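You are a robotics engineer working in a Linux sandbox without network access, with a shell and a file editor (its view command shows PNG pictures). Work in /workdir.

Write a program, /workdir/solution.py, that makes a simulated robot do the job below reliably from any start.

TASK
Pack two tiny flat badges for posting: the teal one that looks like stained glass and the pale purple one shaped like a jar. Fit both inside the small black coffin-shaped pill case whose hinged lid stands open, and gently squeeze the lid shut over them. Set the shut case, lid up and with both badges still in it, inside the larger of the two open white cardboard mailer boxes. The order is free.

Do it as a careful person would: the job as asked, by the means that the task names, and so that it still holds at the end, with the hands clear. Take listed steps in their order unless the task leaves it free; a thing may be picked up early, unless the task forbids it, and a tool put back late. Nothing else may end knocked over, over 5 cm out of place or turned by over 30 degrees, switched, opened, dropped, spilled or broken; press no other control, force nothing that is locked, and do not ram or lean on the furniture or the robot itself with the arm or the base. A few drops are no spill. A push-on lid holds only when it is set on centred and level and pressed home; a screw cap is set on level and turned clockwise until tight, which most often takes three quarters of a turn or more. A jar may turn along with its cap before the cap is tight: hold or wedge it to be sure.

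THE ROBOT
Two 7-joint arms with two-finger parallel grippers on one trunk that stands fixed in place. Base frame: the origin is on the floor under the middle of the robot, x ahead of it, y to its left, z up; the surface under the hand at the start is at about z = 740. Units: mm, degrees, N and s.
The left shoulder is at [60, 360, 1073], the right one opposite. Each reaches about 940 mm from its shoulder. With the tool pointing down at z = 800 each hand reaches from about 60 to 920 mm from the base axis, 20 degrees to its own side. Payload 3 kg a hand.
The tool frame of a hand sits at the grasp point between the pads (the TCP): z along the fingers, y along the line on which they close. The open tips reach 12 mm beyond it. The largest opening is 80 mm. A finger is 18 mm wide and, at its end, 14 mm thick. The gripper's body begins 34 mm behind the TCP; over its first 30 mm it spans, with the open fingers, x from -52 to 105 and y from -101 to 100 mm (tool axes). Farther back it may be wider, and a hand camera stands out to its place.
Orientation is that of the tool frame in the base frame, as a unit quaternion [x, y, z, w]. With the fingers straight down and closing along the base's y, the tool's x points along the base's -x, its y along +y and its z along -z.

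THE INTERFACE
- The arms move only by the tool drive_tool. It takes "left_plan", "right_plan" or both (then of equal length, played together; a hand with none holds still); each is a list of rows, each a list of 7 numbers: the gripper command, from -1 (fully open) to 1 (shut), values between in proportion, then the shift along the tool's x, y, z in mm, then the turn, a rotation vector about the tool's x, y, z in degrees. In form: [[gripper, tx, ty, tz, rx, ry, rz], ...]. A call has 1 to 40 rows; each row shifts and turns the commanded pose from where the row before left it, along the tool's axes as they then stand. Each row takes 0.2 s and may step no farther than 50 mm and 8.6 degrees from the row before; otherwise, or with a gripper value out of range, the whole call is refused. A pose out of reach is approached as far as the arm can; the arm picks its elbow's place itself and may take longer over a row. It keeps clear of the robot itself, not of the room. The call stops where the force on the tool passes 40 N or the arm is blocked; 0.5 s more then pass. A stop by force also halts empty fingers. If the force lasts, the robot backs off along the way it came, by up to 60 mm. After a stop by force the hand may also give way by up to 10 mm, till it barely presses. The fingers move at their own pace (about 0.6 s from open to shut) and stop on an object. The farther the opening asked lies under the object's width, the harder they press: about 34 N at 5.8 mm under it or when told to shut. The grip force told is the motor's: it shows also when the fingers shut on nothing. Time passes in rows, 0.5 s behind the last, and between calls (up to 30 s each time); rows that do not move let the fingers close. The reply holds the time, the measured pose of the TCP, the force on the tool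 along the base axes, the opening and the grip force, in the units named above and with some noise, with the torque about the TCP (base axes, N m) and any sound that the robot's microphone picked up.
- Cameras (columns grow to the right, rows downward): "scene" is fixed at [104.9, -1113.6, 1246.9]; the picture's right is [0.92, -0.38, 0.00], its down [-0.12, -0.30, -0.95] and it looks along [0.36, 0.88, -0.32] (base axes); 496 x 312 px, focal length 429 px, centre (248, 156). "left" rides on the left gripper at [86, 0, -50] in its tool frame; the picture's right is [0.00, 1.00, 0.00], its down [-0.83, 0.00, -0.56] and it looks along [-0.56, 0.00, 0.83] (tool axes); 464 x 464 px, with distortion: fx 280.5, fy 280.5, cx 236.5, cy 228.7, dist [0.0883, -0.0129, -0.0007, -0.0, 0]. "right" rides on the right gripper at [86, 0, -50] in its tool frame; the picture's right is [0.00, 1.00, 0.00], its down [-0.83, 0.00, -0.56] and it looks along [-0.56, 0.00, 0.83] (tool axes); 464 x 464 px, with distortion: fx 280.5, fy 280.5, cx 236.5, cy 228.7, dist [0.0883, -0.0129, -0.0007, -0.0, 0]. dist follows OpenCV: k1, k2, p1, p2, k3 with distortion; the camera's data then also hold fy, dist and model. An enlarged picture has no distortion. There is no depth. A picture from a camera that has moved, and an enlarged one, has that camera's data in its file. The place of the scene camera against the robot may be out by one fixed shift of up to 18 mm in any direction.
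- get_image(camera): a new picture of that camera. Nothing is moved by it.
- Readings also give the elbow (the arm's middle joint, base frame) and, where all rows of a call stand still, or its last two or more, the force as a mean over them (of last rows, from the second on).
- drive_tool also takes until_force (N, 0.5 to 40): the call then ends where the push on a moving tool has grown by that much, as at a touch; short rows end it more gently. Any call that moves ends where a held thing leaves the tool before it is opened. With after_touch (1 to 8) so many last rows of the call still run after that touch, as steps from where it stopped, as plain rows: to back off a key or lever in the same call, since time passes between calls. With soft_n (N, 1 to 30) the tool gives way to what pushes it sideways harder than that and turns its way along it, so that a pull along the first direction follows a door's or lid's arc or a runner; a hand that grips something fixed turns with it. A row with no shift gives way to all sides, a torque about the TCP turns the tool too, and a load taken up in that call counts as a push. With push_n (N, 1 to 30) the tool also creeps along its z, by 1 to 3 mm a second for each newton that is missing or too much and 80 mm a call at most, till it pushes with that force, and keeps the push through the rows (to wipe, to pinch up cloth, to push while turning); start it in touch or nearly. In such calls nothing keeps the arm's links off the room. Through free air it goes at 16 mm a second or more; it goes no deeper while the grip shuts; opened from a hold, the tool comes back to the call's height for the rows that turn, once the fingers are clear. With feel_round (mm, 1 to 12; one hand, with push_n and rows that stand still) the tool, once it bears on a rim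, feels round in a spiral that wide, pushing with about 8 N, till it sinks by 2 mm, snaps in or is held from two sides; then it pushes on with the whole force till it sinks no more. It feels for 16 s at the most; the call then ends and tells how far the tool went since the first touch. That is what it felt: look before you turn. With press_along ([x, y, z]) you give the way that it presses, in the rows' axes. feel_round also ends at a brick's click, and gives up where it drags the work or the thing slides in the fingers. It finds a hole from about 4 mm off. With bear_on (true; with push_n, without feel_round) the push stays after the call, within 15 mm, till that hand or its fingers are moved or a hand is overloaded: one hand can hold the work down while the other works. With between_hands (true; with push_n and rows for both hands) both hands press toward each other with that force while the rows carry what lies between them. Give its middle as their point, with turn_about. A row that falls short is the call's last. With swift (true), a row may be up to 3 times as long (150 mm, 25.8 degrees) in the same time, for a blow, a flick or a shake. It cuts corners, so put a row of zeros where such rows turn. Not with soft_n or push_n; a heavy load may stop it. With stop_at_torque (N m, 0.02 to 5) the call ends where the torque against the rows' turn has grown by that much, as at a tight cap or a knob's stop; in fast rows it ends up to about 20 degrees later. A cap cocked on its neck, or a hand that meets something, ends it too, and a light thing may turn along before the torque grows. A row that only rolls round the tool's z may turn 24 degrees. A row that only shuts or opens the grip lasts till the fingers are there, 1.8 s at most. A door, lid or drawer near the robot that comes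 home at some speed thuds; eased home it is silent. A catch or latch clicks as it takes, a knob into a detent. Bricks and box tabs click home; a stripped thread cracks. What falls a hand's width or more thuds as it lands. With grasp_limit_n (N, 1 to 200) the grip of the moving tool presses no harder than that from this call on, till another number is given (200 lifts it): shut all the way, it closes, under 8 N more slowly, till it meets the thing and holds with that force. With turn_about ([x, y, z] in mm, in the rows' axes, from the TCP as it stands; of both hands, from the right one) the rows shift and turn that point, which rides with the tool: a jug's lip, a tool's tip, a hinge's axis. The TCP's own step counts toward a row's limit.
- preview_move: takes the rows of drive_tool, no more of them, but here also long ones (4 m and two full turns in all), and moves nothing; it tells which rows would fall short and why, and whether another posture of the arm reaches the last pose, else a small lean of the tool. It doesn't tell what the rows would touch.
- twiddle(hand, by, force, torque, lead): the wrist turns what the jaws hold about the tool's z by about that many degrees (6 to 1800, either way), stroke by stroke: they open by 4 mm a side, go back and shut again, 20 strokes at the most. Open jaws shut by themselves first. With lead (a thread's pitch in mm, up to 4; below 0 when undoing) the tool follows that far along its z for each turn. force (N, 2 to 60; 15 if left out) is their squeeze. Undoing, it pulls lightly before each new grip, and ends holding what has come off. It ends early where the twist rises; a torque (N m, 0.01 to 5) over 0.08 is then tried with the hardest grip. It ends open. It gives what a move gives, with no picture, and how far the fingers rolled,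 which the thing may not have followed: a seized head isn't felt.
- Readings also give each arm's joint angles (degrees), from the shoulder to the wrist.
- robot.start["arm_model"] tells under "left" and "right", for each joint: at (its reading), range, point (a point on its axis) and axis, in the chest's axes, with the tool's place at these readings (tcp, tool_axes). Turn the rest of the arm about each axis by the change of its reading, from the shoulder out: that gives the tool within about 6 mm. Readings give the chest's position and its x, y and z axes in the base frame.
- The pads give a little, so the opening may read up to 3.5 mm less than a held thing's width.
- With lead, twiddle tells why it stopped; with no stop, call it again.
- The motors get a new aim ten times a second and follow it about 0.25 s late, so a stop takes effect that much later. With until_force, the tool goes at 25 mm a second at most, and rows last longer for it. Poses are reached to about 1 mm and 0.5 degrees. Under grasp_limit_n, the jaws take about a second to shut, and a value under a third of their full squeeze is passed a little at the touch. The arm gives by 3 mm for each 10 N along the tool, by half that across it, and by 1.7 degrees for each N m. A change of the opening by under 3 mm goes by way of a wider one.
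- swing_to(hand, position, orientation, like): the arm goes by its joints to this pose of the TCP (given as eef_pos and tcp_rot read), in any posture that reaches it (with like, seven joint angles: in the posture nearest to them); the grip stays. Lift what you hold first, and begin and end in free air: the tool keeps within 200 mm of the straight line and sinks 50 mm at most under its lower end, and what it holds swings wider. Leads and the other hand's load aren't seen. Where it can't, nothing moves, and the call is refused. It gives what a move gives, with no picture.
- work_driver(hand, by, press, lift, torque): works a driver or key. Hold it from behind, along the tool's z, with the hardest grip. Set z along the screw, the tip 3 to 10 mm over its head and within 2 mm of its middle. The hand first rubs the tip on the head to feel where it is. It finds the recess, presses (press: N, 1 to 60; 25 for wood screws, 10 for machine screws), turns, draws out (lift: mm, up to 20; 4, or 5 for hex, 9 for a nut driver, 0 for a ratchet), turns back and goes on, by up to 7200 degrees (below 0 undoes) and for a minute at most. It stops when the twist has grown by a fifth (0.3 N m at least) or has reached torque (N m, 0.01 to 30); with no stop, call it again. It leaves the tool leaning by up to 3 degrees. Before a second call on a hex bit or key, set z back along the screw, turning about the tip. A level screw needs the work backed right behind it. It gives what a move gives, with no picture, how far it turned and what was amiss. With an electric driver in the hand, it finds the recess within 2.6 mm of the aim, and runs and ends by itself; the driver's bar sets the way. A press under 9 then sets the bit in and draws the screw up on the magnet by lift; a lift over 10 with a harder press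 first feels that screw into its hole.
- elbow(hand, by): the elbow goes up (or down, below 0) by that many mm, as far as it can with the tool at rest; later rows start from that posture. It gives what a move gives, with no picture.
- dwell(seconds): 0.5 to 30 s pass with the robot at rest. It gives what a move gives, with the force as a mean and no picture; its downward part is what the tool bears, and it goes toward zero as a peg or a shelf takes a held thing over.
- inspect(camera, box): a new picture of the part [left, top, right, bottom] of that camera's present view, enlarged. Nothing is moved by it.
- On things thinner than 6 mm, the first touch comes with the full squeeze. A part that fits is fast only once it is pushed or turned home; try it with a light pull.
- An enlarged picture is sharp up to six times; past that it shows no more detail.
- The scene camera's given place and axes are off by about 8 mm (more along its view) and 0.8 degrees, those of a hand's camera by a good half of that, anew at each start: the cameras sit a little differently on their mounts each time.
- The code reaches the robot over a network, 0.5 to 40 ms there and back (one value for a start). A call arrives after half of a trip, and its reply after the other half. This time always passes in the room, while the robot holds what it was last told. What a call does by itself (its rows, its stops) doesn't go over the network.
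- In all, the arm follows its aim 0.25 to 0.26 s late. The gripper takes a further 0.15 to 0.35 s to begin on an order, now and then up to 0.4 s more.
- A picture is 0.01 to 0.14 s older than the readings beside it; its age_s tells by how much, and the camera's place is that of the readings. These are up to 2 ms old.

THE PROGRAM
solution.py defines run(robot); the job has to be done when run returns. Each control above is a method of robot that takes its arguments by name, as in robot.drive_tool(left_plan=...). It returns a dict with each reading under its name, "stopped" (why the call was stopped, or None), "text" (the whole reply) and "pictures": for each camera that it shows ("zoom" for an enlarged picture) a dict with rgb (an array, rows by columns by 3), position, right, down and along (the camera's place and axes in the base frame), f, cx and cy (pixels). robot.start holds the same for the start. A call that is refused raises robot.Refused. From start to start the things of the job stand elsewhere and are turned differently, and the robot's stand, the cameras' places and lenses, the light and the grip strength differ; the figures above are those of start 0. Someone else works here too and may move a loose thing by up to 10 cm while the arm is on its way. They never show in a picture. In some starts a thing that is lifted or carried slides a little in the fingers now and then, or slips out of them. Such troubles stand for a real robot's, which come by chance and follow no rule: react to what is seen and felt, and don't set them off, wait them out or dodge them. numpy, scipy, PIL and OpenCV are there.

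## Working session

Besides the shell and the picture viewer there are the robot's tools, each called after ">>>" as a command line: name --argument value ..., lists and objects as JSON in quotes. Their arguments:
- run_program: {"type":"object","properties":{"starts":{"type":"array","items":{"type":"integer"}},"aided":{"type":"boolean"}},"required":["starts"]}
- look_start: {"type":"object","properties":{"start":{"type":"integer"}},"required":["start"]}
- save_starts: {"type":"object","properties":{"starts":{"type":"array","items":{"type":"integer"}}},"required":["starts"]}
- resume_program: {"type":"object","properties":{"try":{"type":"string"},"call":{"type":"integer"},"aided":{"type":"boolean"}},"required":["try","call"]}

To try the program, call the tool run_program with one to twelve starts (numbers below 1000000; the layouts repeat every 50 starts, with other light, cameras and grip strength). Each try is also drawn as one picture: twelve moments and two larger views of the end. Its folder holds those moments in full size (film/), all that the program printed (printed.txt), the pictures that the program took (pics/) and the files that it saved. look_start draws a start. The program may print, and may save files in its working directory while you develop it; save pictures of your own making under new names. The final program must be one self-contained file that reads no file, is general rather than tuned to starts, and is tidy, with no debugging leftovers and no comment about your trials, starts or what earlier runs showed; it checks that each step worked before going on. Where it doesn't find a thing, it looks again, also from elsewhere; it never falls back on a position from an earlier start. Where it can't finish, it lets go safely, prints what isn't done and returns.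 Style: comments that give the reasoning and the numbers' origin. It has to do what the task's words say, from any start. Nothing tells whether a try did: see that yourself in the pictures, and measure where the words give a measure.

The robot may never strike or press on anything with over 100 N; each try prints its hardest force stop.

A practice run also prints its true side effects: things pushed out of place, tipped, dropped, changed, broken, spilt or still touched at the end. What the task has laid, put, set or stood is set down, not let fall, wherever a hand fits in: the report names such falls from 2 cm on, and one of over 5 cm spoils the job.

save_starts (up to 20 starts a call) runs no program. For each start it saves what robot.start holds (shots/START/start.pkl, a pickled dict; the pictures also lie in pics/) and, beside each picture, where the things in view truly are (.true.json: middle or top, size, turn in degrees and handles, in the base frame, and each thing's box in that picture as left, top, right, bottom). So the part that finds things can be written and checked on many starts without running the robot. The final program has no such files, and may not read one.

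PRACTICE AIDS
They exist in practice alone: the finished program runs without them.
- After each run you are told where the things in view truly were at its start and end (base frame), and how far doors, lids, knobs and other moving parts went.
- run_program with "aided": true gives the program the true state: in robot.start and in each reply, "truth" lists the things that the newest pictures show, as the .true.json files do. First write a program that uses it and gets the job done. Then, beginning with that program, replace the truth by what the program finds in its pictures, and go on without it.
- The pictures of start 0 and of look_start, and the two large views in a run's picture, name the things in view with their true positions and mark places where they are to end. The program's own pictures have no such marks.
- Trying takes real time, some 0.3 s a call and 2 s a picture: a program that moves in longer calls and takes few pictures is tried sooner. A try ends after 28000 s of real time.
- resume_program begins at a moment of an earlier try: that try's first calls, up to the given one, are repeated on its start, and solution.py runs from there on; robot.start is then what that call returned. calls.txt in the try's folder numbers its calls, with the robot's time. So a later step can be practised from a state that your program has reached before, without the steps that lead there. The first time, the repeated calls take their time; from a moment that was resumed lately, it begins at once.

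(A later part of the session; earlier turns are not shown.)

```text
truly, at the end (base frame, mm): stained glass badge middle [553.0, -365.0, 741.0], turned 38.0 degrees; hinged pill case middle [746.0, 106.0, 748.0], turned -13.0 degrees; skull jar badge middle [485.0, -127.0, 741.0], turned -107.0 degrees; pill case lid middle [715.0, 112.0, 772.0], turned to 115.0 degrees (shut 0.0, open 115.0); large white mailer box top [800.0, -161.0, 762.0], turned -132.0 degrees; left dust flap of the large white mailer box middle [854.0, -99.0, 848.0], turned to 96.0 degrees (shut 0.0, open 200.0); right dust flap of the large white mailer box middle [737.0, -227.0, 844.0], turned to 125.0 degrees (shut 0.0, open 200.0); large white mailer box middle [800.0, -161.0, 794.0], turned -132.0 degrees; lid of the large white mailer box middle [722.0, -90.0, 817.0], turned to 192.4 degrees (shut 0.0, open 205.0); tuck of the brown mailer box middle [895.0, -334.0, 884.0], turned to 78.0 degrees (shut 0.0, open 90.0); gridded measuring board middle [764.0, -135.0, 752.0], turned -85.0 degrees; lid of the brown mailer box middle [895.0, -344.0, 834.0], turned to 104.0 degrees (shut 0.0, open 205.0); tuck of the large white mailer box middle [678.0, -50.0, 806.0], turned to 86.0 degrees (shut 0.0, open 90.0); tuck of the small white mailer box middle [996.0, -97.0, 836.0], turned to 80.0 degrees (shut 0.0, open 90.0); lid of the small white mailer box middle [996.0, -97.0, 799.0], turned to 93.0 degrees (shut 0.0, open 205.0); right dust flap of the brown mailer box middle [828.0, -396.0, 810.0], turned to 96.0 degrees (shut 0.0, open 200.0)
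truly, parts that move: pill case lid turns from 0 (shut) to 115 (open) degrees: 115 at the start, 115 to 115 on the way, 115 at the end; right dust flap of the large white mailer box turns from 0 (shut) to 200 (open) degrees: 125 at the start, 125 to 125 on the way, 125 at the end; lid of the large white mailer box turns from 0 (shut) to 205 (open) degrees: 192.4 at the start, 192.4 to 192.4 on the way, 192.4 at the end; tuck of the large white mailer box turns from 0 (shut) to 90 (open) degrees: 86 at the start, 86 to 86 on the way, 86 at the end; key ring turns from -80 (shut) to 80 (open) degrees: -0.1 at the start, -0.1 to 0 on the way, 0 at the end; pen button slides from 0 (shut) to 5 (open) mm: -0 at the start, -0 to -0 on the way, -0 at the end; skeleton arm turns from -45 (shut) to 45 (open) degrees: 0.8 at the start, 0.8 to 0.8 on the way, 0.8 at the end; skeleton leg turns from -45 (shut) to 45 (open) degrees: 9.3 at the start, -15 to 9.3 on the way, -15 at the end
.3 1019.4] -> [ 565.9  177.  1019.7] ang 0.11 None [-0.4, 0.1, 0.5] 80.1 [13.4, 8.9, 9.2, 113.0, -8.8, 71.7, -23.6] 17.9 [] 2.0
go left [ 669.9  178.2 1013.6] -> [ 668.5  177.  1012. ] ang 0.34 None [0.7, 0.8, -0.7] 80.1 [13.4, 31.8, 4.9, 79.4, -3.3, 89.0, -1.1] 20.3 [] 1.4
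go left [ 671.    90.  1011.4] -> [ 672.4   88.6 1011.1] ang 0.34 None [0.2, 0.2, 0.5] 80.1 [18.0, 40.0, 5.3, 66.4, 4.8, 93.7, 22.2] 22.5 [] 1.4
go left [ 635.8   38.  1025.8] -> [ 636.2   39.6 1025. ] ang 0.36 None [-0.9, -0.1, 0.4] 80.1 [24.8, 25.1, 2.4, 89.8, 7.9, 71.0, 54.4] 25.1 [] 1.6
go left [ 420  480 1080] -> [ 422.5  481.2 1081. ] ang 0.36 None [-0.2, -0.7, 0.3] 80.1 [4.8, -32.2, -21.3, 146.7, -12.4, 64.0, -7.9] 29.2 [] 3.0
go right [ 437.5 -408.3 1000.5] -> [ 433.8 -408.4  999.4] ang 0.27 None [-0.5, -0.7, 1.4] 80.0 [2.9, -5.8, -2.2, 135.1, -16.0, 81.7, -22.3] 31.7 [] 3.6
go right [ 476.8 -300.  1008.3] -> [ 475.8 -300.6 1010.3] ang 0.47 None [-0.5, 0.2, -0.6] 80.0 [5.7, -2.8, 1.3, 128.6, 2.5, 79.1, 5.8] 34.0 [] 1.4
go right [ 450.  -135.  1011.4] -> [ 451.4 -133.  1010.9] ang 0.16 None [0.7, -0.1, -0.7] 80.0 [17.5, 0.7, 13.3, 124.2, -1.7, 77.1, -3.6] 36.6 [] 1.8
go right [ 445.1   13.7 1019.4] -> [ 445.9   14.2 1018.2] ang 0.33 None [0.6, 0.2, 0.5] 80.0 [25.3, 10.7, 20.3, 111.2, -4.8, 74.2, -2.1] 39.0 [] 1.5
go right [ 576.8 -100.  1008.3] -> [ 575.  -102.2 1010.9] ang 0.24 None [0.2, 0.5, -0.1] 80.0 [15.4, 22.5, 9.1, 94.9, 6.6, 86.0, 22.7] 41.9 [] 2.1
go right [ 577.4 -270.2 1019.4] -> [ 579.  -267.9 1019.8] ang 0.23 None [-0.3, 0.5, 0.2] 80.0 [7.0, 5.8, -0.1, 117.4, 10.7, 68.5, 37.1] 44.5 [] 1.8
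go right [ 602.7 -358.9 1013.6] -> [ 601.4 -357.3 1014. ] ang 0.52 None [0.1, -0.9, -0.5] 80.0 [2.2, 13.7, -1.0, 106.6, -2.5, 79.4, -8.3] 47.3 [] 1.8
go right [ 697.3 -259.1 1011.4] -> [ 701.2 -262.  1012.3] ang 0.6 None [0.2, 0.1, 0.5] 80.0 [8.2, 36.1, 2.6, 72.3, -5.5, 93.4, -8.3] 49.6 [] 1.4
go right [ 710.1 -140.  1019.4] -> [ 708.7 -137.  1019. ] ang 0.42 None [1.1, 0.1, -1.0] 80.0 [15.1, 38.5, 3.8, 67.8, 2.5, 88.3, 18.0] 51.8 [] 1.2
go right [ 791.8 -170.2  960.8] -> [ 789.8 -171.   958.4] ang 0.26 None [-0.2, -1.2, 0.6] 80.0 [12.6, 54.1, 6.7, 50.7, -10.7, 84.0, -29.2] 54.9 [] 2.0
go right [ 790.8 -152.8  960.8] -> [ 789.3 -154.   962.2] ang 0.51 None [-0.2, -1.3, 0.4] 80.0 [13.9, 51.2, -0.3, 55.7, 8.9, 78.7, 53.9] 58.9 [] 3.0
go right [ 826.  -184.4  956.7] -> [ 807.5 -168.4  960. ] ang 93.03 None [0.0, 0.6, -0.1] 80.0 [47.6, 81.4, -91.1, 58.5, 90.4, 96.9, 118.7] 63.5 [] 3.9

start 16: the program ran to its end; ended at 72 s after 68 calls; force stops 0; side effects: none; picture: runs/008_start16/film.png
truly, at the start (base frame, mm): stained glass badge middle [447.0, -323.0, 741.0], turned 121.0 degrees; hinged pill case middle [556.0, 71.0, 748.0], turned 93.0 degrees; pill case lid middle [558.0, 40.0, 772.0], turned to 115.0 degrees (shut 0.0, open 115.0); large white mailer box top [750.0, -161.0, 762.0], turned -132.0 degrees; plush bat middle [727.0, 236.0, 793.0]; right dust flap of the large white mailer box middle [687.0, -227.0, 844.0], turned to 125.0 degrees (shut 0.0, open 200.0); sealed tube of pins middle [636.0, 267.0, 756.0], turned -65.0 degrees; string doll middle [658.0, 235.0, 752.0], turned -90.0 degrees; melting skull figurine middle [793.0, 86.0, 800.0], turned -90.0 degrees; skeleton arm middle [650.0, 325.0, 753.0], turned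 to 0.8 degrees (shut -45.0, open 45.0); jointed skeleton toy middle [651.0, 375.0, 774.0], turned -90.0 degrees; wrapped planner middle [667.0, 327.0, 746.0], turned -90.0 degrees; skeleton leg middle [592.0, 336.0, 753.0], turned to 9.3 degrees (shut -45.0, open 45.0); skeleton leg middle [588.0, 361.0, 754.0], turned to -15.0 degrees (shut -45.0, open 45.0); skull charm middle [521.0, 284.0, 743.0], turned -90.0 degrees; bookmark middle [485.0, 223.0, 745.0], turned -90.0 degrees
truly, at the end (base frame, mm): stained glass badge middle [447.0, -323.0, 741.0], turned 121.0 degrees; hinged pill case middle [556.0, 71.0, 748.0], turned 93.0 degrees; skull jar badge middle [523.0, 135.0, 741.0], turned 1.0 degrees; pill case lid middle [558.0, 40.0, 772.0], turned to 115.0 degrees (shut 0.0, open 115.0); large white mailer box top [750.0, -161.0, 762.0], turned -132.0 degrees; left dust flap of the large white mailer box middle [804.0, -99.0, 848.0], turned to 96.0 degrees (shut 0.0, open 200.0); right dust flap of the large white mailer box middle [687.0, -227.0, 844.0], turned to 125.0 degrees (shut 0.0, open 200.0); large white mailer box middle [750.0, -161.0, 794.0], turned -132.0 degrees; tuck of the brown mailer box middle [845.0, -334.0, 884.0], turned to 78.0 degrees (shut 0.0, open 90.0); lid of the large white mailer box middle [672.0, -90.0, 817.0], turned to 192.4 degrees (shut 0.0, open 205.0); lid of the brown mailer box middle [845.0, -344.0, 834.0], turned to 104.0 degrees (shut 0.0, open 205.0); gridded measuring board middle [714.0, -135.0, 752.0], turned -85.0 degrees; tuck of the small white mailer box middle [946.0, -97.0, 836.0], turned to 80.0 degrees (shut 0.0, open 90.0); lid of the small white mailer box middle [946.0, -97.0, 799.0], turned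 to 93.0 degrees (shut 0.0, open 205.0); tuck of the large white mailer box middle [628.0, -50.0, 806.0], turned to 86.0 degrees (shut 0.0, open 90.0); right dust flap of the brown mailer box middle [778.0, -396.0, 810.0], turned to 96.0 degrees (shut 0.0, open 200.0)
truly, parts that move: pill case lid turns from 0 (shut) to 115 (open) degrees: 115 at the start, 115 to 115 on the way, 115 at the end; right dust flap of the large white mailer box turns from 0 (shut) to 200 (open) degrees: 125 at the start, 125 to 125 on the way, 125 at the end; skeleton arm turns from -45 (shut) to 45 (open) degrees: 0.8 at the start, 0.8 to 0.8 on the way, 0.8 at the end; skeleton leg turns from -45 (shut) to 45 (open) degrees: 9.3 at the start, 9.3 to 9.3 on the way, 9.3 at the end; skeleton leg turns from -45 (shut) to 45 (open) degrees: -15 at the start, -15 to -15 on the way, -15 at the end; key ring turns from -80 (shut) to 80 (open) degrees: -0.1 at the start, -0.1 to 0 on the way, -0.1 at the end; pen button slides from 0 (shut) to 5 (open) mm: -0 at the start, -0 to -0 on the way, -0 at the end; tuck of the large white mailer box turns from 0 (shut) to 90 (open) degrees: 86 at the start, 86 to 86 on the way, 86 at the end
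1019.4] -> [ 564.5  176.3 1019.6] ang 0.64 None [0.0, 0.4, -0.3] 80.1 [10.4, 8.7, 12.5, 113.5, -9.6, 71.5, -23.3] 17.9 [] 2.0
go left [ 669.9  178.2 1013.6] -> [ 670.9  178.3 1013.6] ang 0.42 None [-0.2, 0.1, 0.2] 80.1 [10.9, 32.3, 7.9, 78.5, -4.5, 89.7, -0.9] 21.1 [] 2.3
go left [ 671.    90.  1011.4] -> [ 670.4   90.9 1010.5] ang 0.25 None [-0.1, 0.1, 0.3] 80.1 [16.1, 39.7, 8.0, 67.2, 3.3, 93.6, 23.0] 24.2 [] 1.9
go left [ 635.8   38.  1025.8] -> [ 635.7   38.  1025.8] ang 0.37 None [0.3, -1.2, 0.7] 80.1 [22.5, 24.9, 5.3, 90.1, 6.7, 70.3, 55.1] 27.0 [] 1.7
go left [ 420  480 1080] -> [ 422.7  477.8 1081.2] ang 0.16 None [0.1, -0.2, -0.4] 80.1 [0.6, -31.4, -17.0, 146.8, -9.8, 63.8, -9.6] 31.6 [] 3.5
go right [ 437.5 -408.3 1000.5] -> [ 436.6 -407.9 1000.4] ang 0.22 None [-0.3, 0.6, -0.1] 80.0 [2.6, -5.4, -1.8, 134.5, -16.0, 82.0, -22.5] 34.0 [] 2.2
go right [ 476.8 -300.  1008.3] -> [ 476.2 -300.8 1007.3] ang 0.33 None [-0.9, 0.2, 0.2] 80.0 [5.4, -2.5, 1.6, 128.7, 2.7, 78.6, 5.5] 36.6 [] 1.5
go right [ 450.  -135.  1011.4] -> [ 450.7 -133.7 1012. ] ang 0.25 None [-0.3, -0.3, 0.2] 80.0 [17.1, 0.4, 13.5, 124.5, -1.5, 77.1, -3.5] 39.4 [] 1.9
go right [ 445.1   13.7 1019.4] -> [ 444.7   14.3 1019.1] ang 0.51 None [-0.3, -0.4, -1.0] 80.0 [25.1, 10.1, 20.8, 111.9, -5.2, 73.5, -2.0] 42.6 [] 2.7
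go right [ 576.8 -100.  1008.3] -> [ 577.1  -99.5 1007. ] ang 0.32 None [0.0, -0.4, 0.3] 80.0 [15.3, 23.2, 9.4, 94.5, 6.7, 85.8, 23.0] 46.4 [] 2.8
go right [ 577.4 -270.2 1019.4] -> [ 578.1 -269.9 1020.9] ang 0.16 None [-0.3, -0.8, -0.1] 80.0 [6.6, 5.5, 0.1, 117.5, 10.4, 68.7, 36.9] 49.2 [] 2.4
go right [ 602.7 -358.9 1013.6] -> [ 602.7 -359.6 1013.3] ang 0.3 None [0.0, -0.7, 0.2] 80.0 [1.8, 14.1, -0.8, 106.1, -2.8, 79.7, -8.2] 52.1 [] 1.8
go right [ 697.3 -259.1 1011.4] -> [ 696.7 -260.  1011.1] ang 0.28 None [0.5, 0.6, -0.5] 80.0 [8.0, 35.2, 3.0, 74.0, -5.2, 92.6, -8.2] 54.5 [] 2.0
go right [ 710.1 -140.  1019.4] -> [ 709.5 -139.5 1017.5] ang 0.26 None [0.9, -0.8, -2.2] 80.0 [14.9, 38.3, 3.9, 68.4, 2.0, 87.7, 18.0] 56.7 [] 1.2
go right [ 741.8 -170.2  960.8] -> [ 741.5 -169.9  961.8] ang 0.46 None [0.3, 0.0, 0.1] 80.0 [11.4, 40.8, 8.0, 73.3, -10.6, 75.4, -27.0] 59.7 [] 1.9
go right [ 740.8 -152.8  960.8] -> [ 741.5 -153.3  959.8] ang 0.41 None [-0.2, 0.1, -0.1] 80.0 [16.0, 38.8, -1.7, 77.3, 10.3, 69.6, 52.4] 64.5 [] 3.9
go right [ 776.  -184.4  956.7] -> [ 776.1 -185.   957.3] ang 0.38 None [-0.1, 0.1, 0.4] 80.0 [-3.2, 42.9, 24.0, 75.5, -17.9, 65.1, -115.2] 70.8 [] 5.2

start 17: the program ran to its end; ended at 63 s after 68 calls; force stops 0; side effects: none; picture: runs/008_start17/film.png
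truly, at the start (base frame, mm): stained glass badge middle [522.0, -323.0, 741.0], turned 175.0 degrees; hinged pill case middle [720.0, 150.0, 748.0], turned 0.0 degrees; skull jar badge middle [427.0, -144.0, 741.0], turned -166.0 degrees; pill case lid middle [689.0, 149.0, 772.0], turned to 115.0 degrees (shut 0.0, open 115.0); large white mailer box top [800.0, -161.0, 762.0], turned -132.0 degrees; right dust flap of the large white mailer box middle [737.0, -227.0, 844.0], turned to 125.0 degrees (shut 0.0, open 200.0); lid of the large white mailer box middle [722.0, -90.0, 817.0], turned to 192.4 degrees (shut 0.0, open 205.0); tuck of the large white mailer box middle [678.0, -50.0, 806.0], turned to 86.0 degrees (shut 0.0, open 90.0); large white mailer box middle [800.0, -161.0, 794.0], turned -132.0 degrees; heart box lid middle [470.0, 81.0, 786.0], turned -90.0 degrees; coffin box lid middle [509.0, 398.0, 782.0], turned -90.0 degrees; spider pen middle [506.0, 252.0, 747.0], turned -95.0 degrees; feather page marker middle [501.0, 237.0, 743.0], turned -90.0 degrees; feather page marker middle [502.0, 234.0, 742.0], turned -90.0 degrees; feather page marker middle [504.0, 229.0, 741.0], turned -90.0 degrees; sticky note pack middle [510.0, 296.0, 744.0], turned -90.0 degrees
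truly, at the end (base frame, mm): stained glass badge middle [522.0, -323.0, 741.0], turned 175.0 degrees; hinged pill case middle [720.0, 150.0, 748.0], turned 0.0 degrees; skull jar badge middle [427.0, -144.0, 741.0], turned -166.0 degrees; pill case lid middle [689.0, 149.0, 772.0], turned to 115.0 degrees (shut 0.0, open 115.0); large white mailer box top [800.0, -161.0, 762.0], turned -132.0 degrees; left dust flap of the large white mailer box middle [854.0, -99.0, 848.0], turned to 96.0 degrees (shut 0.0, open 200.0); right dust flap of the large white mailer box middle [737.0, -227.0, 844.0], turned to 125.0 degrees (shut 0.0, open 200.0); large white mailer box middle [800.0, -161.0, 794.0], turned -132.0 degrees; lid of the large white mailer box middle [722.0, -90.0, 817.0], turned to 192.4 degrees (shut 0.0, open 205.0); tuck of the brown mailer box middle [895.0, -334.0, 884.0], turned to 78.0 degrees (shut 0.0, open 90.0); gridded measuring board middle [764.0, -135.0, 752.0], turned -85.0 degrees; lid of the brown mailer box middle [895.0, -344.0, 834.0], turned to 104.0 degrees (shut 0.0, open 205.0); tuck of the large white mailer box middle [678.0, -50.0, 806.0], turned to 86.0 degrees (shut 0.0, open 90.0); tuck of the small white mailer box middle [996.0, -97.0, 836.0], turned to 80.0 degrees (shut 0.0, open 90.0); lid of the small white mailer box middle [996.0, -97.0, 799.0], turned to 93.0 degrees (shut 0.0, open 205.0); right dust flap of the brown mailer box middle [828.0, -396.0, 810.0], turned to 96.0 degrees (shut 0.0, open 200.0)
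truly, parts that move: pill case lid turns from 0 (shut) to 115 (open) degrees: 115 at the start, 115 to 115 on the way, 115 at the end; right dust flap of the large white mailer box turns from 0 (shut) to 200 (open) degrees: 125 at the start, 125 to 125 on the way, 125 at the end; lid of the large white mailer box turns from 0 (shut) to 205 (open) degrees: 192.4 at the start, 192.4 to 192.4 on the way, 192.4 at the end; tuck of the large white mailer box turns from 0 (shut) to 90 (open) degrees: 86 at the start, 86 to 86 on the way, 86 at the end; key ring turns from -80 (shut) to 80 (open) degrees: -0.1 at the start, -0.1 to 0 on the way, 0 at the end; pen button slides from 0 (shut) to 5 (open) mm: -0 at the start, -0 to -0 on the way, -0 at the end; skeleton arm turns from -45 (shut) to 45 (open) degrees: 0.8 at the start, 0.8 to 0.8 on the way, 0.8 at the end; skeleton leg turns from -45 (shut) to 45 (open) degrees: 9.3 at the start, -15 to 9.3 on the way, -15 at the end
 1019.4] -> [ 565.   177.4 1018.3] ang 0.27 None [0.2, 0.5, 0.3] 79.8 [8.7, 8.8, 14.1, 113.6, -9.3, 71.3, -23.1] 17.3 [] 1.8
go left [ 669.9  178.2 1013.6] -> [ 669.4  178.4 1013.2] ang 0.15 None [0.1, -0.5, 1.1] 79.8 [9.9, 32.1, 9.4, 79.1, -5.5, 89.4, -0.2] 19.7 [] 1.3
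go left [ 671.    90.  1011.4] -> [ 671.1   89.7 1012.8] ang 0.47 None [0.5, 0.1, 0.9] 79.8 [15.2, 39.8, 9.4, 66.9, 2.6, 93.6, 23.6] 21.8 [] 1.2
go left [ 635.8   38.  1025.8] -> [ 636.8   37.3 1025.7] ang 0.4 None [0.1, 0.3, -0.6] 79.8 [21.5, 25.5, 6.7, 89.2, 5.9, 71.1, 55.9] 24.3 [] 1.6
go left [ 420  480 1080] -> [ 419.1  479.8 1079.1] ang 0.47 None [-0.1, -0.4, 0.3] 79.8 [-0.7, -32.0, -16.4, 147.6, -9.2, 63.3, -10.4] 28.2 [] 3.0
go right [ 437.5 -408.3 1000.5] -> [ 438.7 -408.6 1000.9] ang 0.25 None [-0.4, 0.1, -0.8] 80.1 [5.7, -5.3, -4.8, 134.2, -16.5, 81.9, -22.3] 29.9 [] 2.3
go right [ 476.8 -300.  1008.3] -> [ 475.8 -300.8 1009.9] ang 0.54 None [-0.2, -0.5, -0.3] 80.1 [8.2, -2.6, -1.4, 128.4, 2.8, 79.2, 6.1] 32.3 [] 1.4
go right [ 450.  -135.  1011.4] -> [ 449.6 -134.7 1009.9] ang 0.19 None [-0.1, 0.1, 0.3] 80.1 [20.0, 0.4, 10.8, 124.8, -1.8, 76.9, -3.5] 34.8 [] 1.5
go right [ 445.1   13.7 1019.4] -> [ 446.5   14.9 1018.5] ang 0.31 None [0.3, -0.5, -0.5] 80.1 [27.5, 10.3, 18.0, 111.5, -4.4, 73.6, -2.7] 37.1 [] 1.4
go right [ 576.8 -100.  1008.3] -> [ 576.  -100.2 1013.5] ang 0.31 None [-0.4, 1.1, 0.9] 80.1 [17.5, 22.4, 6.9, 94.5, 7.2, 86.2, 22.4] 40.1 [] 1.6
go right [ 577.4 -270.2 1019.4] -> [ 576.5 -271.2 1018.6] ang 0.46 None [0.0, 0.9, -0.8] 80.1 [8.8, 5.4, -2.4, 118.1, 11.2, 68.3, 36.6] 42.6 [] 1.1
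go right [ 602.7 -358.9 1013.6] -> [ 603.8 -358.4 1013.2] ang 0.36 None [-0.4, -0.4, -0.1] 80.1 [4.1, 14.4, -3.1, 105.7, -2.3, 79.9, -8.6] 45.3 [] 1.4
go right [ 697.3 -259.1 1011.4] -> [ 696.8 -260.9 1010.4] ang 0.43 None [-0.6, 0.2, -0.8] 80.1 [9.6, 35.1, 0.8, 74.3, -4.4, 92.3, -8.9] 47.6 [] 1.2
go right [ 710.1 -140.  1019.4] -> [ 709.3 -140.1 1022. ] ang 0.31 None [0.1, -0.3, 0.5] 80.1 [16.0, 38.1, 2.0, 68.0, 3.5, 88.4, 17.1] 50.0 [] 1.1
go right [ 791.8 -170.2  960.8] -> [ 790.5 -169.5  958.6] ang 0.4 None [-0.1, 0.4, -1.0] 80.1 [13.7, 55.3, 5.0, 48.2, -9.5, 85.5, -29.9] 53.0 [] 1.9
go right [ 790.8 -152.8  960.8] -> [ 792.1 -152.   960.4] ang 0.63 None [0.4, -0.4, -0.2] 80.1 [14.3, 52.5, -1.2, 53.5, 9.9, 79.7, 53.5] 57.1 [] 2.7
go right [ 826.  -184.4  956.7] -> [ 808.7 -168.   958.9] ang 93.41 None [0.1, -0.1, 0.2] 80.1 [47.1, 76.6, -83.0, 58.2, 82.5, 92.8, 118.7] 62.1 [] 3.7

start 21: the program ran to its end; ended at 63 s after 68 calls; force stops 0; side effects: none; picture: runs/008_start21/film.png
truly, at the start (base frame, mm): stained glass badge middle [389.0, -111.0, 741.0], turned 75.0 degrees; hinged pill case middle [545.0, 153.0, 748.0], turned -19.0 degrees; skull jar badge middle [383.0, -67.0, 741.0], turned -168.0 degrees; pill case lid middle [515.0, 162.0, 772.0], turned to 115.0 degrees (shut 0.0, open 115.0); large white mailer box top [750.0, -111.0, 762.0], turned -132.0 degrees; right dust flap of the large white mailer box middle [687.0, -177.0, 844.0], turned to 125.0 degrees (shut 0.0, open 200.0); coffin box lid middle [459.0, 448.0, 782.0], turned -90.0 degrees; skeleton leg middle [592.0, 386.0, 753.0], turned to 9.3 degrees (shut -45.0, open 45.0); skeleton leg middle [588.0, 411.0, 754.0], turned to -15.0 degrees (shut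 -45.0, open 45.0); skull charm middle [521.0, 334.0, 743.0], turned -90.0 degrees; rag doll charm middle [542.0, 403.0, 747.0], turned -90.0 degrees; pen button middle [529.0, 297.0, 746.0], slid to -0.0 (shut 0.0, open 5.0); zombie charm middle [537.0, 364.0, 741.0], turned -90.0 degrees; sealed tube of pins middle [636.0, 317.0, 756.0], turned -65.0 degrees; sticky note pack middle [460.0, 346.0, 744.0], turned -90.0 degrees; spider pen middle [456.0, 302.0, 747.0], turned -95.0 degrees
truly, at the end (base frame, mm): stained glass badge middle [389.0, -111.0, 741.0], turned 75.0 degrees; hinged pill case middle [545.0, 153.0, 748.0], turned -19.0 degrees; skull jar badge middle [383.0, -67.0, 741.0], turned -168.0 degrees; pill case lid middle [515.0, 162.0, 772.0], turned to 115.0 degrees (shut 0.0, open 115.0); large white mailer box top [750.0, -111.0, 762.0], turned -132.0 degrees; left dust flap of the large white mailer box middle [804.0, -49.0, 848.0], turned to 96.0 degrees (shut 0.0, open 200.0); right dust flap of the large white mailer box middle [687.0, -177.0, 844.0], turned to 125.0 degrees (shut 0.0, open 200.0); large white mailer box middle [750.0, -111.0, 794.0], turned -132.0 degrees; lid of the large white mailer box middle [672.0, -40.0, 817.0], turned to 192.4 degrees (shut 0.0, open 205.0); tuck of the brown mailer box middle [845.0, -284.0, 884.0], turned to 78.0 degrees (shut 0.0, open 90.0); gridded measuring board middle [714.0, -85.0, 752.0], turned -85.0 degrees; lid of the brown mailer box middle [845.0, -294.0, 834.0], turned to 104.0 degrees (shut 0.0, open 205.0); tuck of the large white mailer box middle [628.0, 0.0, 806.0], turned to 86.0 degrees (shut 0.0, open 90.0); tuck of the small white mailer box middle [946.0, -47.0, 836.0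], turned to 80.0 degrees (shut 0.0, open 90.0); lid of the small white mailer box middle [946.0, -47.0, 799.0], turned to 93.0 degrees (shut 0.0, open 205.0); right dust flap of the brown mailer box middle [778.0, -346.0, 810.0], turned to 96.0 degrees (shut 0.0, open 200.0)
truly, parts that move: pill case lid turns from 0 (shut) to 115 (open) degrees: 115 at the start, 115 to 115 on the way, 115 at the end; right dust flap of the large white mailer box turns from 0 (shut) to 200 (open) degrees: 125 at the start, 125 to 125 on the way, 125 at the end; skeleton leg turns from -45 (shut) to 45 (open) degrees: 9.3 at the start, 9.3 to 9.3 on the way, 9.3 at the end; skeleton leg turns from -45 (shut) to 45 (open) degrees: -15 at the start, -15 to -15 on the way, -15 at the end; pen button slides from 0 (shut) to 5 (open) mm: -0 at the start, -0 to -0 on the way, -0 at the end; key ring turns from -80 (shut) to 80 (open) degrees: -0.1 at the start, -0.1 to 0 on the way, 0 at the end; tuck of the large white mailer box turns from 0 (shut) to 90 (open) degrees: 86 at the start, 86 to 86 on the way, 86 at the end; lid of the large white mailer box turns from 0 (shut) to 205 (open) degrees: 192.4 at the start, 192.4 to 192.4 on the way, 192.4 at the end
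 564.   174.  1017.5] ang 0.18 None [0.7, -0.2, -1.0] 80.0 [9.2, 9.1, 13.9, 113.2, -9.5, 71.8, -22.9] 17.6 [] 1.9
go left [ 669.9  178.2 1013.6] -> [ 670.1  181.4 1014.6] ang 0.52 None [-0.7, 0.7, -0.1] 80.0 [9.9, 31.6, 9.0, 79.8, -5.1, 88.7, -0.3] 20.0 [] 1.4
go left [ 671.    90.  1011.4] -> [ 670.7   89.7 1011.2] ang 0.45 None [0.3, 1.3, -0.4] 80.0 [15.6, 40.6, 9.1, 65.8, 2.7, 94.7, 23.3] 22.1 [] 1.2
go left [ 635.8   38.  1025.8] -> [ 636.6   37.6 1026.5] ang 0.55 None [0.5, 0.2, -0.2] 80.0 [21.7, 24.9, 6.4, 90.1, 6.2, 70.1, 55.4] 24.6 [] 1.5
go left [ 420  480 1080] -> [ 420.4  476.3 1083.1] ang 0.26 None [0.3, -0.5, -0.6] 80.0 [-0.1, -31.9, -16.3, 146.8, -9.2, 64.4, -10.1] 28.6 [] 3.0
go right [ 437.5 -408.3 1000.5] -> [ 436.4 -409.9 1004. ] ang 0.2 None [-0.4, 0.3, -0.3] 79.9 [8.7, -5.8, -8.0, 134.2, -16.7, 82.6, -22.1] 30.3 [] 2.7
go right [ 476.8 -300.  1008.3] -> [ 475.7 -301.4 1011.3] ang 0.23 None [1.0, -1.0, -0.7] 79.9 [11.2, -2.8, -4.5, 128.5, 2.7, 79.2, 5.5] 32.7 [] 1.8
go right [ 450.  -135.  1011.4] -> [ 449.  -134.6 1009.2] ang 0.31 None [-0.9, 0.5, -0.2] 79.9 [22.9, 0.4, 7.9, 124.8, -1.6, 76.9, -3.8] 35.3 [] 1.8
go right [ 445.1   13.7 1019.4] -> [ 446.    14.7 1020.5] ang 0.36 None [-0.4, 0.3, -0.3] 79.9 [30.3, 10.3, 15.3, 111.0, -4.3, 74.3, -2.8] 37.6 [] 1.6
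go right [ 576.8 -100.  1008.3] -> [ 574.9 -101.5 1006.5] ang 0.34 None [-0.1, -0.2, 0.3] 79.9 [19.6, 22.6, 4.3, 95.0, 8.3, 85.8, 21.6] 40.6 [] 2.3
go right [ 577.4 -270.2 1019.4] -> [ 578.8 -265.9 1020.3] ang 0.57 None [0.1, 1.1, -0.1] 79.9 [11.6, 5.7, -4.8, 117.5, 11.6, 68.3, 36.8] 43.1 [] 1.6
go right [ 602.7 -358.9 1013.6] -> [ 602.8 -363.1 1015. ] ang 0.26 None [-0.3, 0.8, -1.0] 79.9 [6.1, 13.8, -5.8, 106.3, -1.9, 79.5, -9.1] 45.9 [] 1.8
go right [ 697.3 -259.1 1011.4] -> [ 697.8 -257.9 1007.8] ang 0.19 None [-0.9, -0.5, -0.3] 79.9 [13.1, 35.8, -4.0, 73.6, -1.7, 92.5, -10.4] 48.2 [] 1.4
go right [ 710.1 -140.  1019.4] -> [ 707.3 -138.2 1018.8] ang 0.35 None [0.3, -1.2, -0.4] 79.9 [19.4, 37.8, -2.7, 69.0, 6.0, 87.8, 16.3] 50.3 [] 1.4
go right [ 741.8 -120.2  960.8] -> [ 743.4 -122.1  962.4] ang 0.31 None [0.7, -0.5, -0.6] 79.9 [18.8, 44.2, 2.5, 67.0, -6.5, 77.5, -25.7] 53.4 [] 1.9
go right [ 740.8 -102.8  960.8] -> [ 740.8 -103.5  961.7] ang 0.27 None [0.1, 0.0, 0.3] 79.9 [23.0, 42.2, -6.5, 71.5, 13.7, 72.2, 55.3] 57.4 [] 3.1
go right [ 776.  -134.4  956.7] -> [ 758.9 -119.1  957.7] ang 92.37 None [-0.7, -0.3, -0.5] 79.9 [60.7, 77.5, -87.5, 72.3, 84.3, 93.6, 118.7] 62.3 [] 3.8

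start 29: the program ran to its end; ended at 66 s after 68 calls; force stops 0; side effects: none; picture: runs/008_start29/film.png
truly, at the start (base frame, mm): stained glass badge middle [343.0, -90.0, 741.0], turned -10.0 degrees; hinged pill case middle [612.0, 113.0, 748.0], turned -103.0 degrees; skull jar badge middle [511.0, 99.0, 741.0], turned -120.0 degrees; pill case lid middle [618.0, 144.0, 772.0], turned to 115.0 degrees (shut 0.0, open 115.0); large white mailer box top [700.0, -161.0, 762.0], turned -132.0 degrees; right dust flap of the large white mailer box middle [637.0, -227.0, 844.0], turned to 125.0 degrees (shut 0.0, open 200.0); lid of the large white mailer box middle [622.0, -90.0, 817.0], turned to 192.4 degrees (shut 0.0, open 205.0); left dust flap of the large white mailer box middle [754.0, -99.0, 848.0], turned to 96.0 degrees (shut 0.0, open 200.0); pen button middle [479.0, 247.0, 746.0], slid to -0.0 (shut 0.0, open 5.0); tuck of the brown mailer box middle [795.0, -334.0, 884.0], turned to 78.0 degrees (shut 0.0, open 90.0); large white mailer box middle [700.0, -161.0, 794.0], turned -132.0 degrees; bookmark middle [435.0, 223.0, 745.0], turned -90.0 degrees; sealed tube of pins middle [586.0, 267.0, 756.0], turned -65.0 degrees; skull charm middle [471.0, 285.0, 743.0], turned -90.0 degrees; spider pen middle [406.0, 252.0, 747.0], turned -95.0 degrees; tuck of the large white mailer box middle [578.0, -50.0, 806.0], turned to 86.0 degrees (shut 0.0, open 90.0)
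truly, at the end (base frame, mm): stained glass badge middle [343.0, -90.0, 741.0], turned -10.0 degrees; hinged pill case middle [612.0, 113.0, 748.0], turned -103.0 degrees; skull jar badge middle [511.0, 99.0, 741.0], turned -120.0 degrees; pill case lid middle [618.0, 144.0, 772.0], turned to 115.0 degrees (shut 0.0, open 115.0); large white mailer box top [700.0, -161.0, 762.0], turned -132.0 degrees; left dust flap of the large white mailer box middle [754.0, -99.0, 848.0], turned to 96.0 degrees (shut 0.0, open 200.0); right dust flap of the large white mailer box middle [637.0, -227.0, 844.0], turned to 125.0 degrees (shut 0.0, open 200.0); large white mailer box middle [700.0, -161.0, 794.0], turned -132.0 degrees; tuck of the brown mailer box middle [795.0, -334.0, 884.0], turned to 78.0 degrees (shut 0.0, open 90.0); lid of the large white mailer box middle [622.0, -90.0, 817.0], turned to 192.4 degrees (shut 0.0, open 205.0); lid of the brown mailer box middle [795.0, -344.0, 834.0], turned to 104.0 degrees (shut 0.0, open 205.0); gridded measuring board middle [664.0, -135.0, 752.0], turned -85.0 degrees; tuck of the small white mailer box middle [896.0, -97.0, 836.0], turned to 80.0 degrees (shut 0.0, open 90.0); lid of the small white mailer box middle [896.0, -97.0, 799.0], turned to 93.0 degrees (shut 0.0, open 205.0); tuck of the large white mailer box middle [578.0, -50.0, 806.0], turned to 86.0 degrees (shut 0.0, open 90.0); right dust flap of the brown mailer box middle [728.0, -396.0, 810.0], turned to 96.0 degrees (shut 0.0, open 200.0)
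truly, parts that move: pill case lid turns from 0 (shut) to 115 (open) degrees: 115 at the start, 115 to 115 on the way, 115 at the end; right dust flap of the large white mailer box turns from 0 (shut) to 200 (open) degrees: 125 at the start, 125 to 125 on the way, 125 at the end; lid of the large white mailer box turns from 0 (shut) to 205 (open) degrees: 192.4 at the start, 192.4 to 192.4 on the way, 192.4 at the end; left dust flap of the large white mailer box turns from 0 (shut) to 200 (open) degrees: 96 at the start, 96 to 96 on the way, 96 at the end; pen button slides from 0 (shut) to 5 (open) mm: -0 at the start, -0 to -0 on the way, -0 at the end; tuck of the brown mailer box turns from 0 (shut) to 90 (open) degrees: 78 at the start, 78 to 78 on the way, 78 at the end; tuck of the large white mailer box turns from 0 (shut) to 90 (open) degrees: 86 at the start, 86 to 86 on the way, 86 at the end; skeleton leg turns from -45 (shut) to 45 (open) degrees: 9.3 at the start, 9.3 to 9.3 on the way, 9.3 at the end
.3 1019.4] -> [ 564.7  174.3 1018.1] ang 0.27 None [0.3, 0.2, 0.5] 79.9 [10.8, 9.0, 12.2, 113.2, -9.0, 71.6, -23.2] 17.3 [] 2.4
go left [ 669.9  178.2 1013.6] -> [ 669.3  177.2 1013.5] ang 0.17 None [-0.3, -0.4, 0.9] 79.9 [11.3, 32.0, 7.6, 79.1, -4.4, 89.3, -0.7] 19.7 [] 1.4
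go left [ 671.    90.  1011.4] -> [ 672.4   89.6 1011.6] ang 0.15 None [-0.1, 0.3, 0.4] 79.9 [16.4, 40.5, 7.7, 65.7, 3.5, 94.4, 22.8] 21.8 [] 1.3
go left [ 635.8   38.  1025.8] -> [ 635.7   39.8 1026.6] ang 0.26 None [0.4, -0.2, -0.3] 79.9 [22.8, 24.7, 4.9, 90.2, 6.6, 70.6, 54.9] 24.3 [] 1.4
go left [ 420  480 1080] -> [ 415.9  478.4 1078.9] ang 0.41 None [0.0, 0.8, -0.8] 79.9 [0.6, -32.6, -17.5, 147.8, -9.9, 64.0, -9.7] 28.0 [] 3.0
go right [ 437.5 -408.3 1000.5] -> [ 438.6 -410.1 1001.6] ang 0.11 None [0.1, 0.5, 0.1] 79.9 [2.7, -5.2, -2.1, 134.1, -16.3, 82.0, -22.5] 29.7 [] 2.2
go right [ 476.8 -300.  1008.3] -> [ 475.8 -300.1 1009.9] ang 0.18 None [-0.6, 0.3, 0.1] 79.9 [5.6, -2.7, 1.4, 128.6, 2.9, 79.0, 5.8] 32.1 [] 1.7
go right [ 450.  -135.  1011.4] -> [ 452.  -135.7 1008.8] ang 0.28 None [0.1, -0.6, -1.0] 79.9 [17.3, 0.8, 13.2, 124.5, -1.9, 76.9, -3.6] 34.6 [] 1.6
go right [ 445.1   13.7 1019.4] -> [ 443.3   15.  1021. ] ang 0.26 None [-0.4, -0.1, -0.7] 79.9 [25.3, 10.1, 20.6, 111.6, -4.8, 74.1, -2.2] 37.7 [] 1.9
go right [ 576.8 -100.  1008.3] -> [ 576.9  -99.  1009.1] ang 0.24 None [0.9, -0.5, 0.4] 79.9 [15.5, 22.8, 9.3, 94.7, 6.8, 85.5, 23.0] 41.3 [] 2.9
go right [ 577.4 -270.2 1019.4] -> [ 576.8 -272.7 1020. ] ang 0.49 None [-0.4, 0.1, 0.0] 79.9 [6.5, 5.4, -0.2, 117.8, 10.8, 68.8, 36.6] 43.9 [] 1.7
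go right [ 602.7 -358.9 1013.6] -> [ 604.  -358.4 1014.7] ang 0.36 None [0.0, -0.5, -0.7] 79.9 [2.1, 13.9, -1.0, 106.1, -2.8, 79.4, -8.0] 47.3 [] 2.4
go right [ 697.3 -259.1 1011.4] -> [ 696.9 -260.9 1010.6] ang 0.26 None [0.2, 0.6, -0.4] 79.9 [8.1, 35.4, 2.8, 73.8, -5.3, 92.8, -8.4] 49.6 [] 2.1
go right [ 710.1 -140.  1019.4] -> [ 710.2 -139.  1017. ] ang 0.17 None [1.0, -0.5, -1.0] 79.9 [15.0, 38.4, 3.8, 68.2, 2.2, 87.7, 17.9] 51.8 [] 1.3
go right [ 691.8 -170.2  960.8] -> [ 692.1 -169.4  962.1] ang 0.2 None [-0.1, -0.4, 0.7] 79.9 [11.2, 30.6, 8.4, 90.2, -9.9, 68.3, -24.9] 54.7 [] 2.3
go right [ 690.8 -152.8  960.8] -> [ 692.1 -153.2  961.1] ang 0.34 None [-0.1, -0.1, 0.1] 79.9 [17.2, 29.3, -1.3, 92.7, 9.9, 63.5, 53.1] 58.6 [] 2.9
go right [ 726.  -184.4  956.7] -> [ 725.4 -185.1  956.7] ang 0.3 None [0.3, 0.3, -0.2] 79.9 [-5.4, 33.1, 24.4, 91.8, -15.1, 58.4, -114.8] 64.8 [] 5.7

start 34: the program ran to its end; ended at 65 s after 68 calls; force stops 0; side effects: none; picture: runs/008_start34/film.png
truly, at the start (base frame, mm): stained glass badge middle [516.0, -400.0, 741.0], turned -59.0 degrees; hinged pill case middle [655.0, 47.0, 748.0], turned -6.0 degrees; skull jar badge middle [448.0, -141.0, 741.0], turned -106.0 degrees; pill case lid middle [624.0, 50.0, 772.0], turned to 115.0 degrees (shut 0.0, open 115.0); large white mailer box top [750.0, -211.0, 762.0], turned -132.0 degrees; right dust flap of the large white mailer box middle [687.0, -277.0, 844.0], turned to 125.0 degrees (shut 0.0, open 200.0); sealed tube of pins middle [636.0, 217.0, 756.0], turned -65.0 degrees; plush bat middle [727.0, 186.0, 793.0]; pen button middle [529.0, 197.0, 746.0], slid to -0.0 (shut 0.0, open 5.0); skeleton leg middle [592.0, 286.0, 753.0],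 turned to 9.3 degrees (shut -45.0, open 45.0); skull charm middle [521.0, 234.0, 743.0], turned -90.0 degrees; zombie charm middle [537.0, 264.0, 741.0], turned -90.0 degrees; string doll middle [658.0, 185.0, 752.0], turned -90.0 degrees; skeleton leg middle [588.0, 311.0, 754.0], turned to -15.0 degrees (shut -45.0, open 45.0); skeleton arm middle [650.0, 275.0, 753.0], turned to 0.8 degrees (shut -45.0, open 45.0); bookmark middle [485.0, 173.0, 745.0], turned -90.0 degrees
truly, at the end (base frame, mm): stained glass badge middle [516.0, -400.0, 741.0], turned -59.0 degrees; hinged pill case middle [655.0, 47.0, 748.0], turned -6.0 degrees; skull jar badge middle [448.0, -141.0, 741.0], turned -106.0 degrees; pill case lid middle [624.0, 50.0, 772.0], turned to 115.0 degrees (shut 0.0, open 115.0); large white mailer box top [750.0, -211.0, 762.0], turned -132.0 degrees; left dust flap of the large white mailer box middle [804.0, -149.0, 848.0], turned to 96.0 degrees (shut 0.0, open 200.0); right dust flap of the large white mailer box middle [687.0, -277.0, 844.0], turned to 125.0 degrees (shut 0.0, open 200.0); large white mailer box middle [750.0, -211.0, 794.0], turned -132.0 degrees; tuck of the brown mailer box middle [845.0, -384.0, 884.0], turned to 78.0 degrees (shut 0.0, open 90.0); lid of the large white mailer box middle [672.0, -140.0, 817.0], turned to 192.4 degrees (shut 0.0, open 205.0); lid of the brown mailer box middle [845.0, -394.0, 834.0], turned to 104.0 degrees (shut 0.0, open 205.0); gridded measuring board middle [714.0, -185.0, 752.0], turned -85.0 degrees; tuck of the small white mailer box middle [946.0, -147.0, 836.0], turned to 80.0 degrees (shut 0.0, open 90.0); lid of the small white mailer box middle [946.0, -147.0, 799.0], turned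 to 93.0 degrees (shut 0.0, open 205.0); tuck of the large white mailer box middle [628.0, -100.0, 806.0], turned to 86.0 degrees (shut 0.0, open 90.0); right dust flap of the brown mailer box middle [778.0, -446.0, 810.0], turned to 96.0 degrees (shut 0.0, open 200.0)
truly, parts that move: pill case lid turns from 0 (shut) to 115 (open) degrees: 115 at the start, 115 to 115 on the way, 115 at the end; right dust flap of the large white mailer box turns from 0 (shut) to 200 (open) degrees: 125 at the start, 125 to 125 on the way, 125 at the end; pen button slides from 0 (shut) to 5 (open) mm: -0 at the start, -0 to -0 on the way, -0 at the end; skeleton leg turns from -45 (shut) to 45 (open) degrees: 9.3 at the start, 9.3 to 9.3 on the way, 9.3 at the end; skeleton leg turns from -45 (shut) to 45 (open) degrees: -15 at the start, -15 to -15 on the way, -15 at the end; skeleton arm turns from -45 (shut) to 45 (open) degrees: 0.8 at the start, 0.8 to 0.8 on the way, 0.8 at the end; key ring turns from -80 (shut) to 80 (open) degrees: -0.1 at the start, -0.1 to 0 on the way, -0.1 at the end; tuck of the large white mailer box turns from 0 (shut) to 90 (open) degrees: 86 at the start, 86 to 86 on the way, 86 at the end
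3 1019.4] -> [ 566.5  177.7 1019.4] ang 0.31 None [-0.1, 0.7, 1.0] 79.9 [11.9, 9.1, 10.7, 112.9, -9.1, 72.0, -23.4] 17.1 [] 1.8
go left [ 669.9  178.2 1013.6] -> [ 669.1  177.6 1013.9] ang 0.27 None [-0.6, -1.0, 0.4] 79.9 [12.3, 31.6, 6.3, 79.6, -4.1, 88.8, -0.9] 19.5 [] 1.4
go left [ 671.    90.  1011.4] -> [ 671.3   88.4 1015. ] ang 0.27 None [0.0, 0.7, 0.3] 79.9 [17.1, 40.1, 6.7, 65.8, 4.2, 94.7, 22.8] 21.7 [] 1.1
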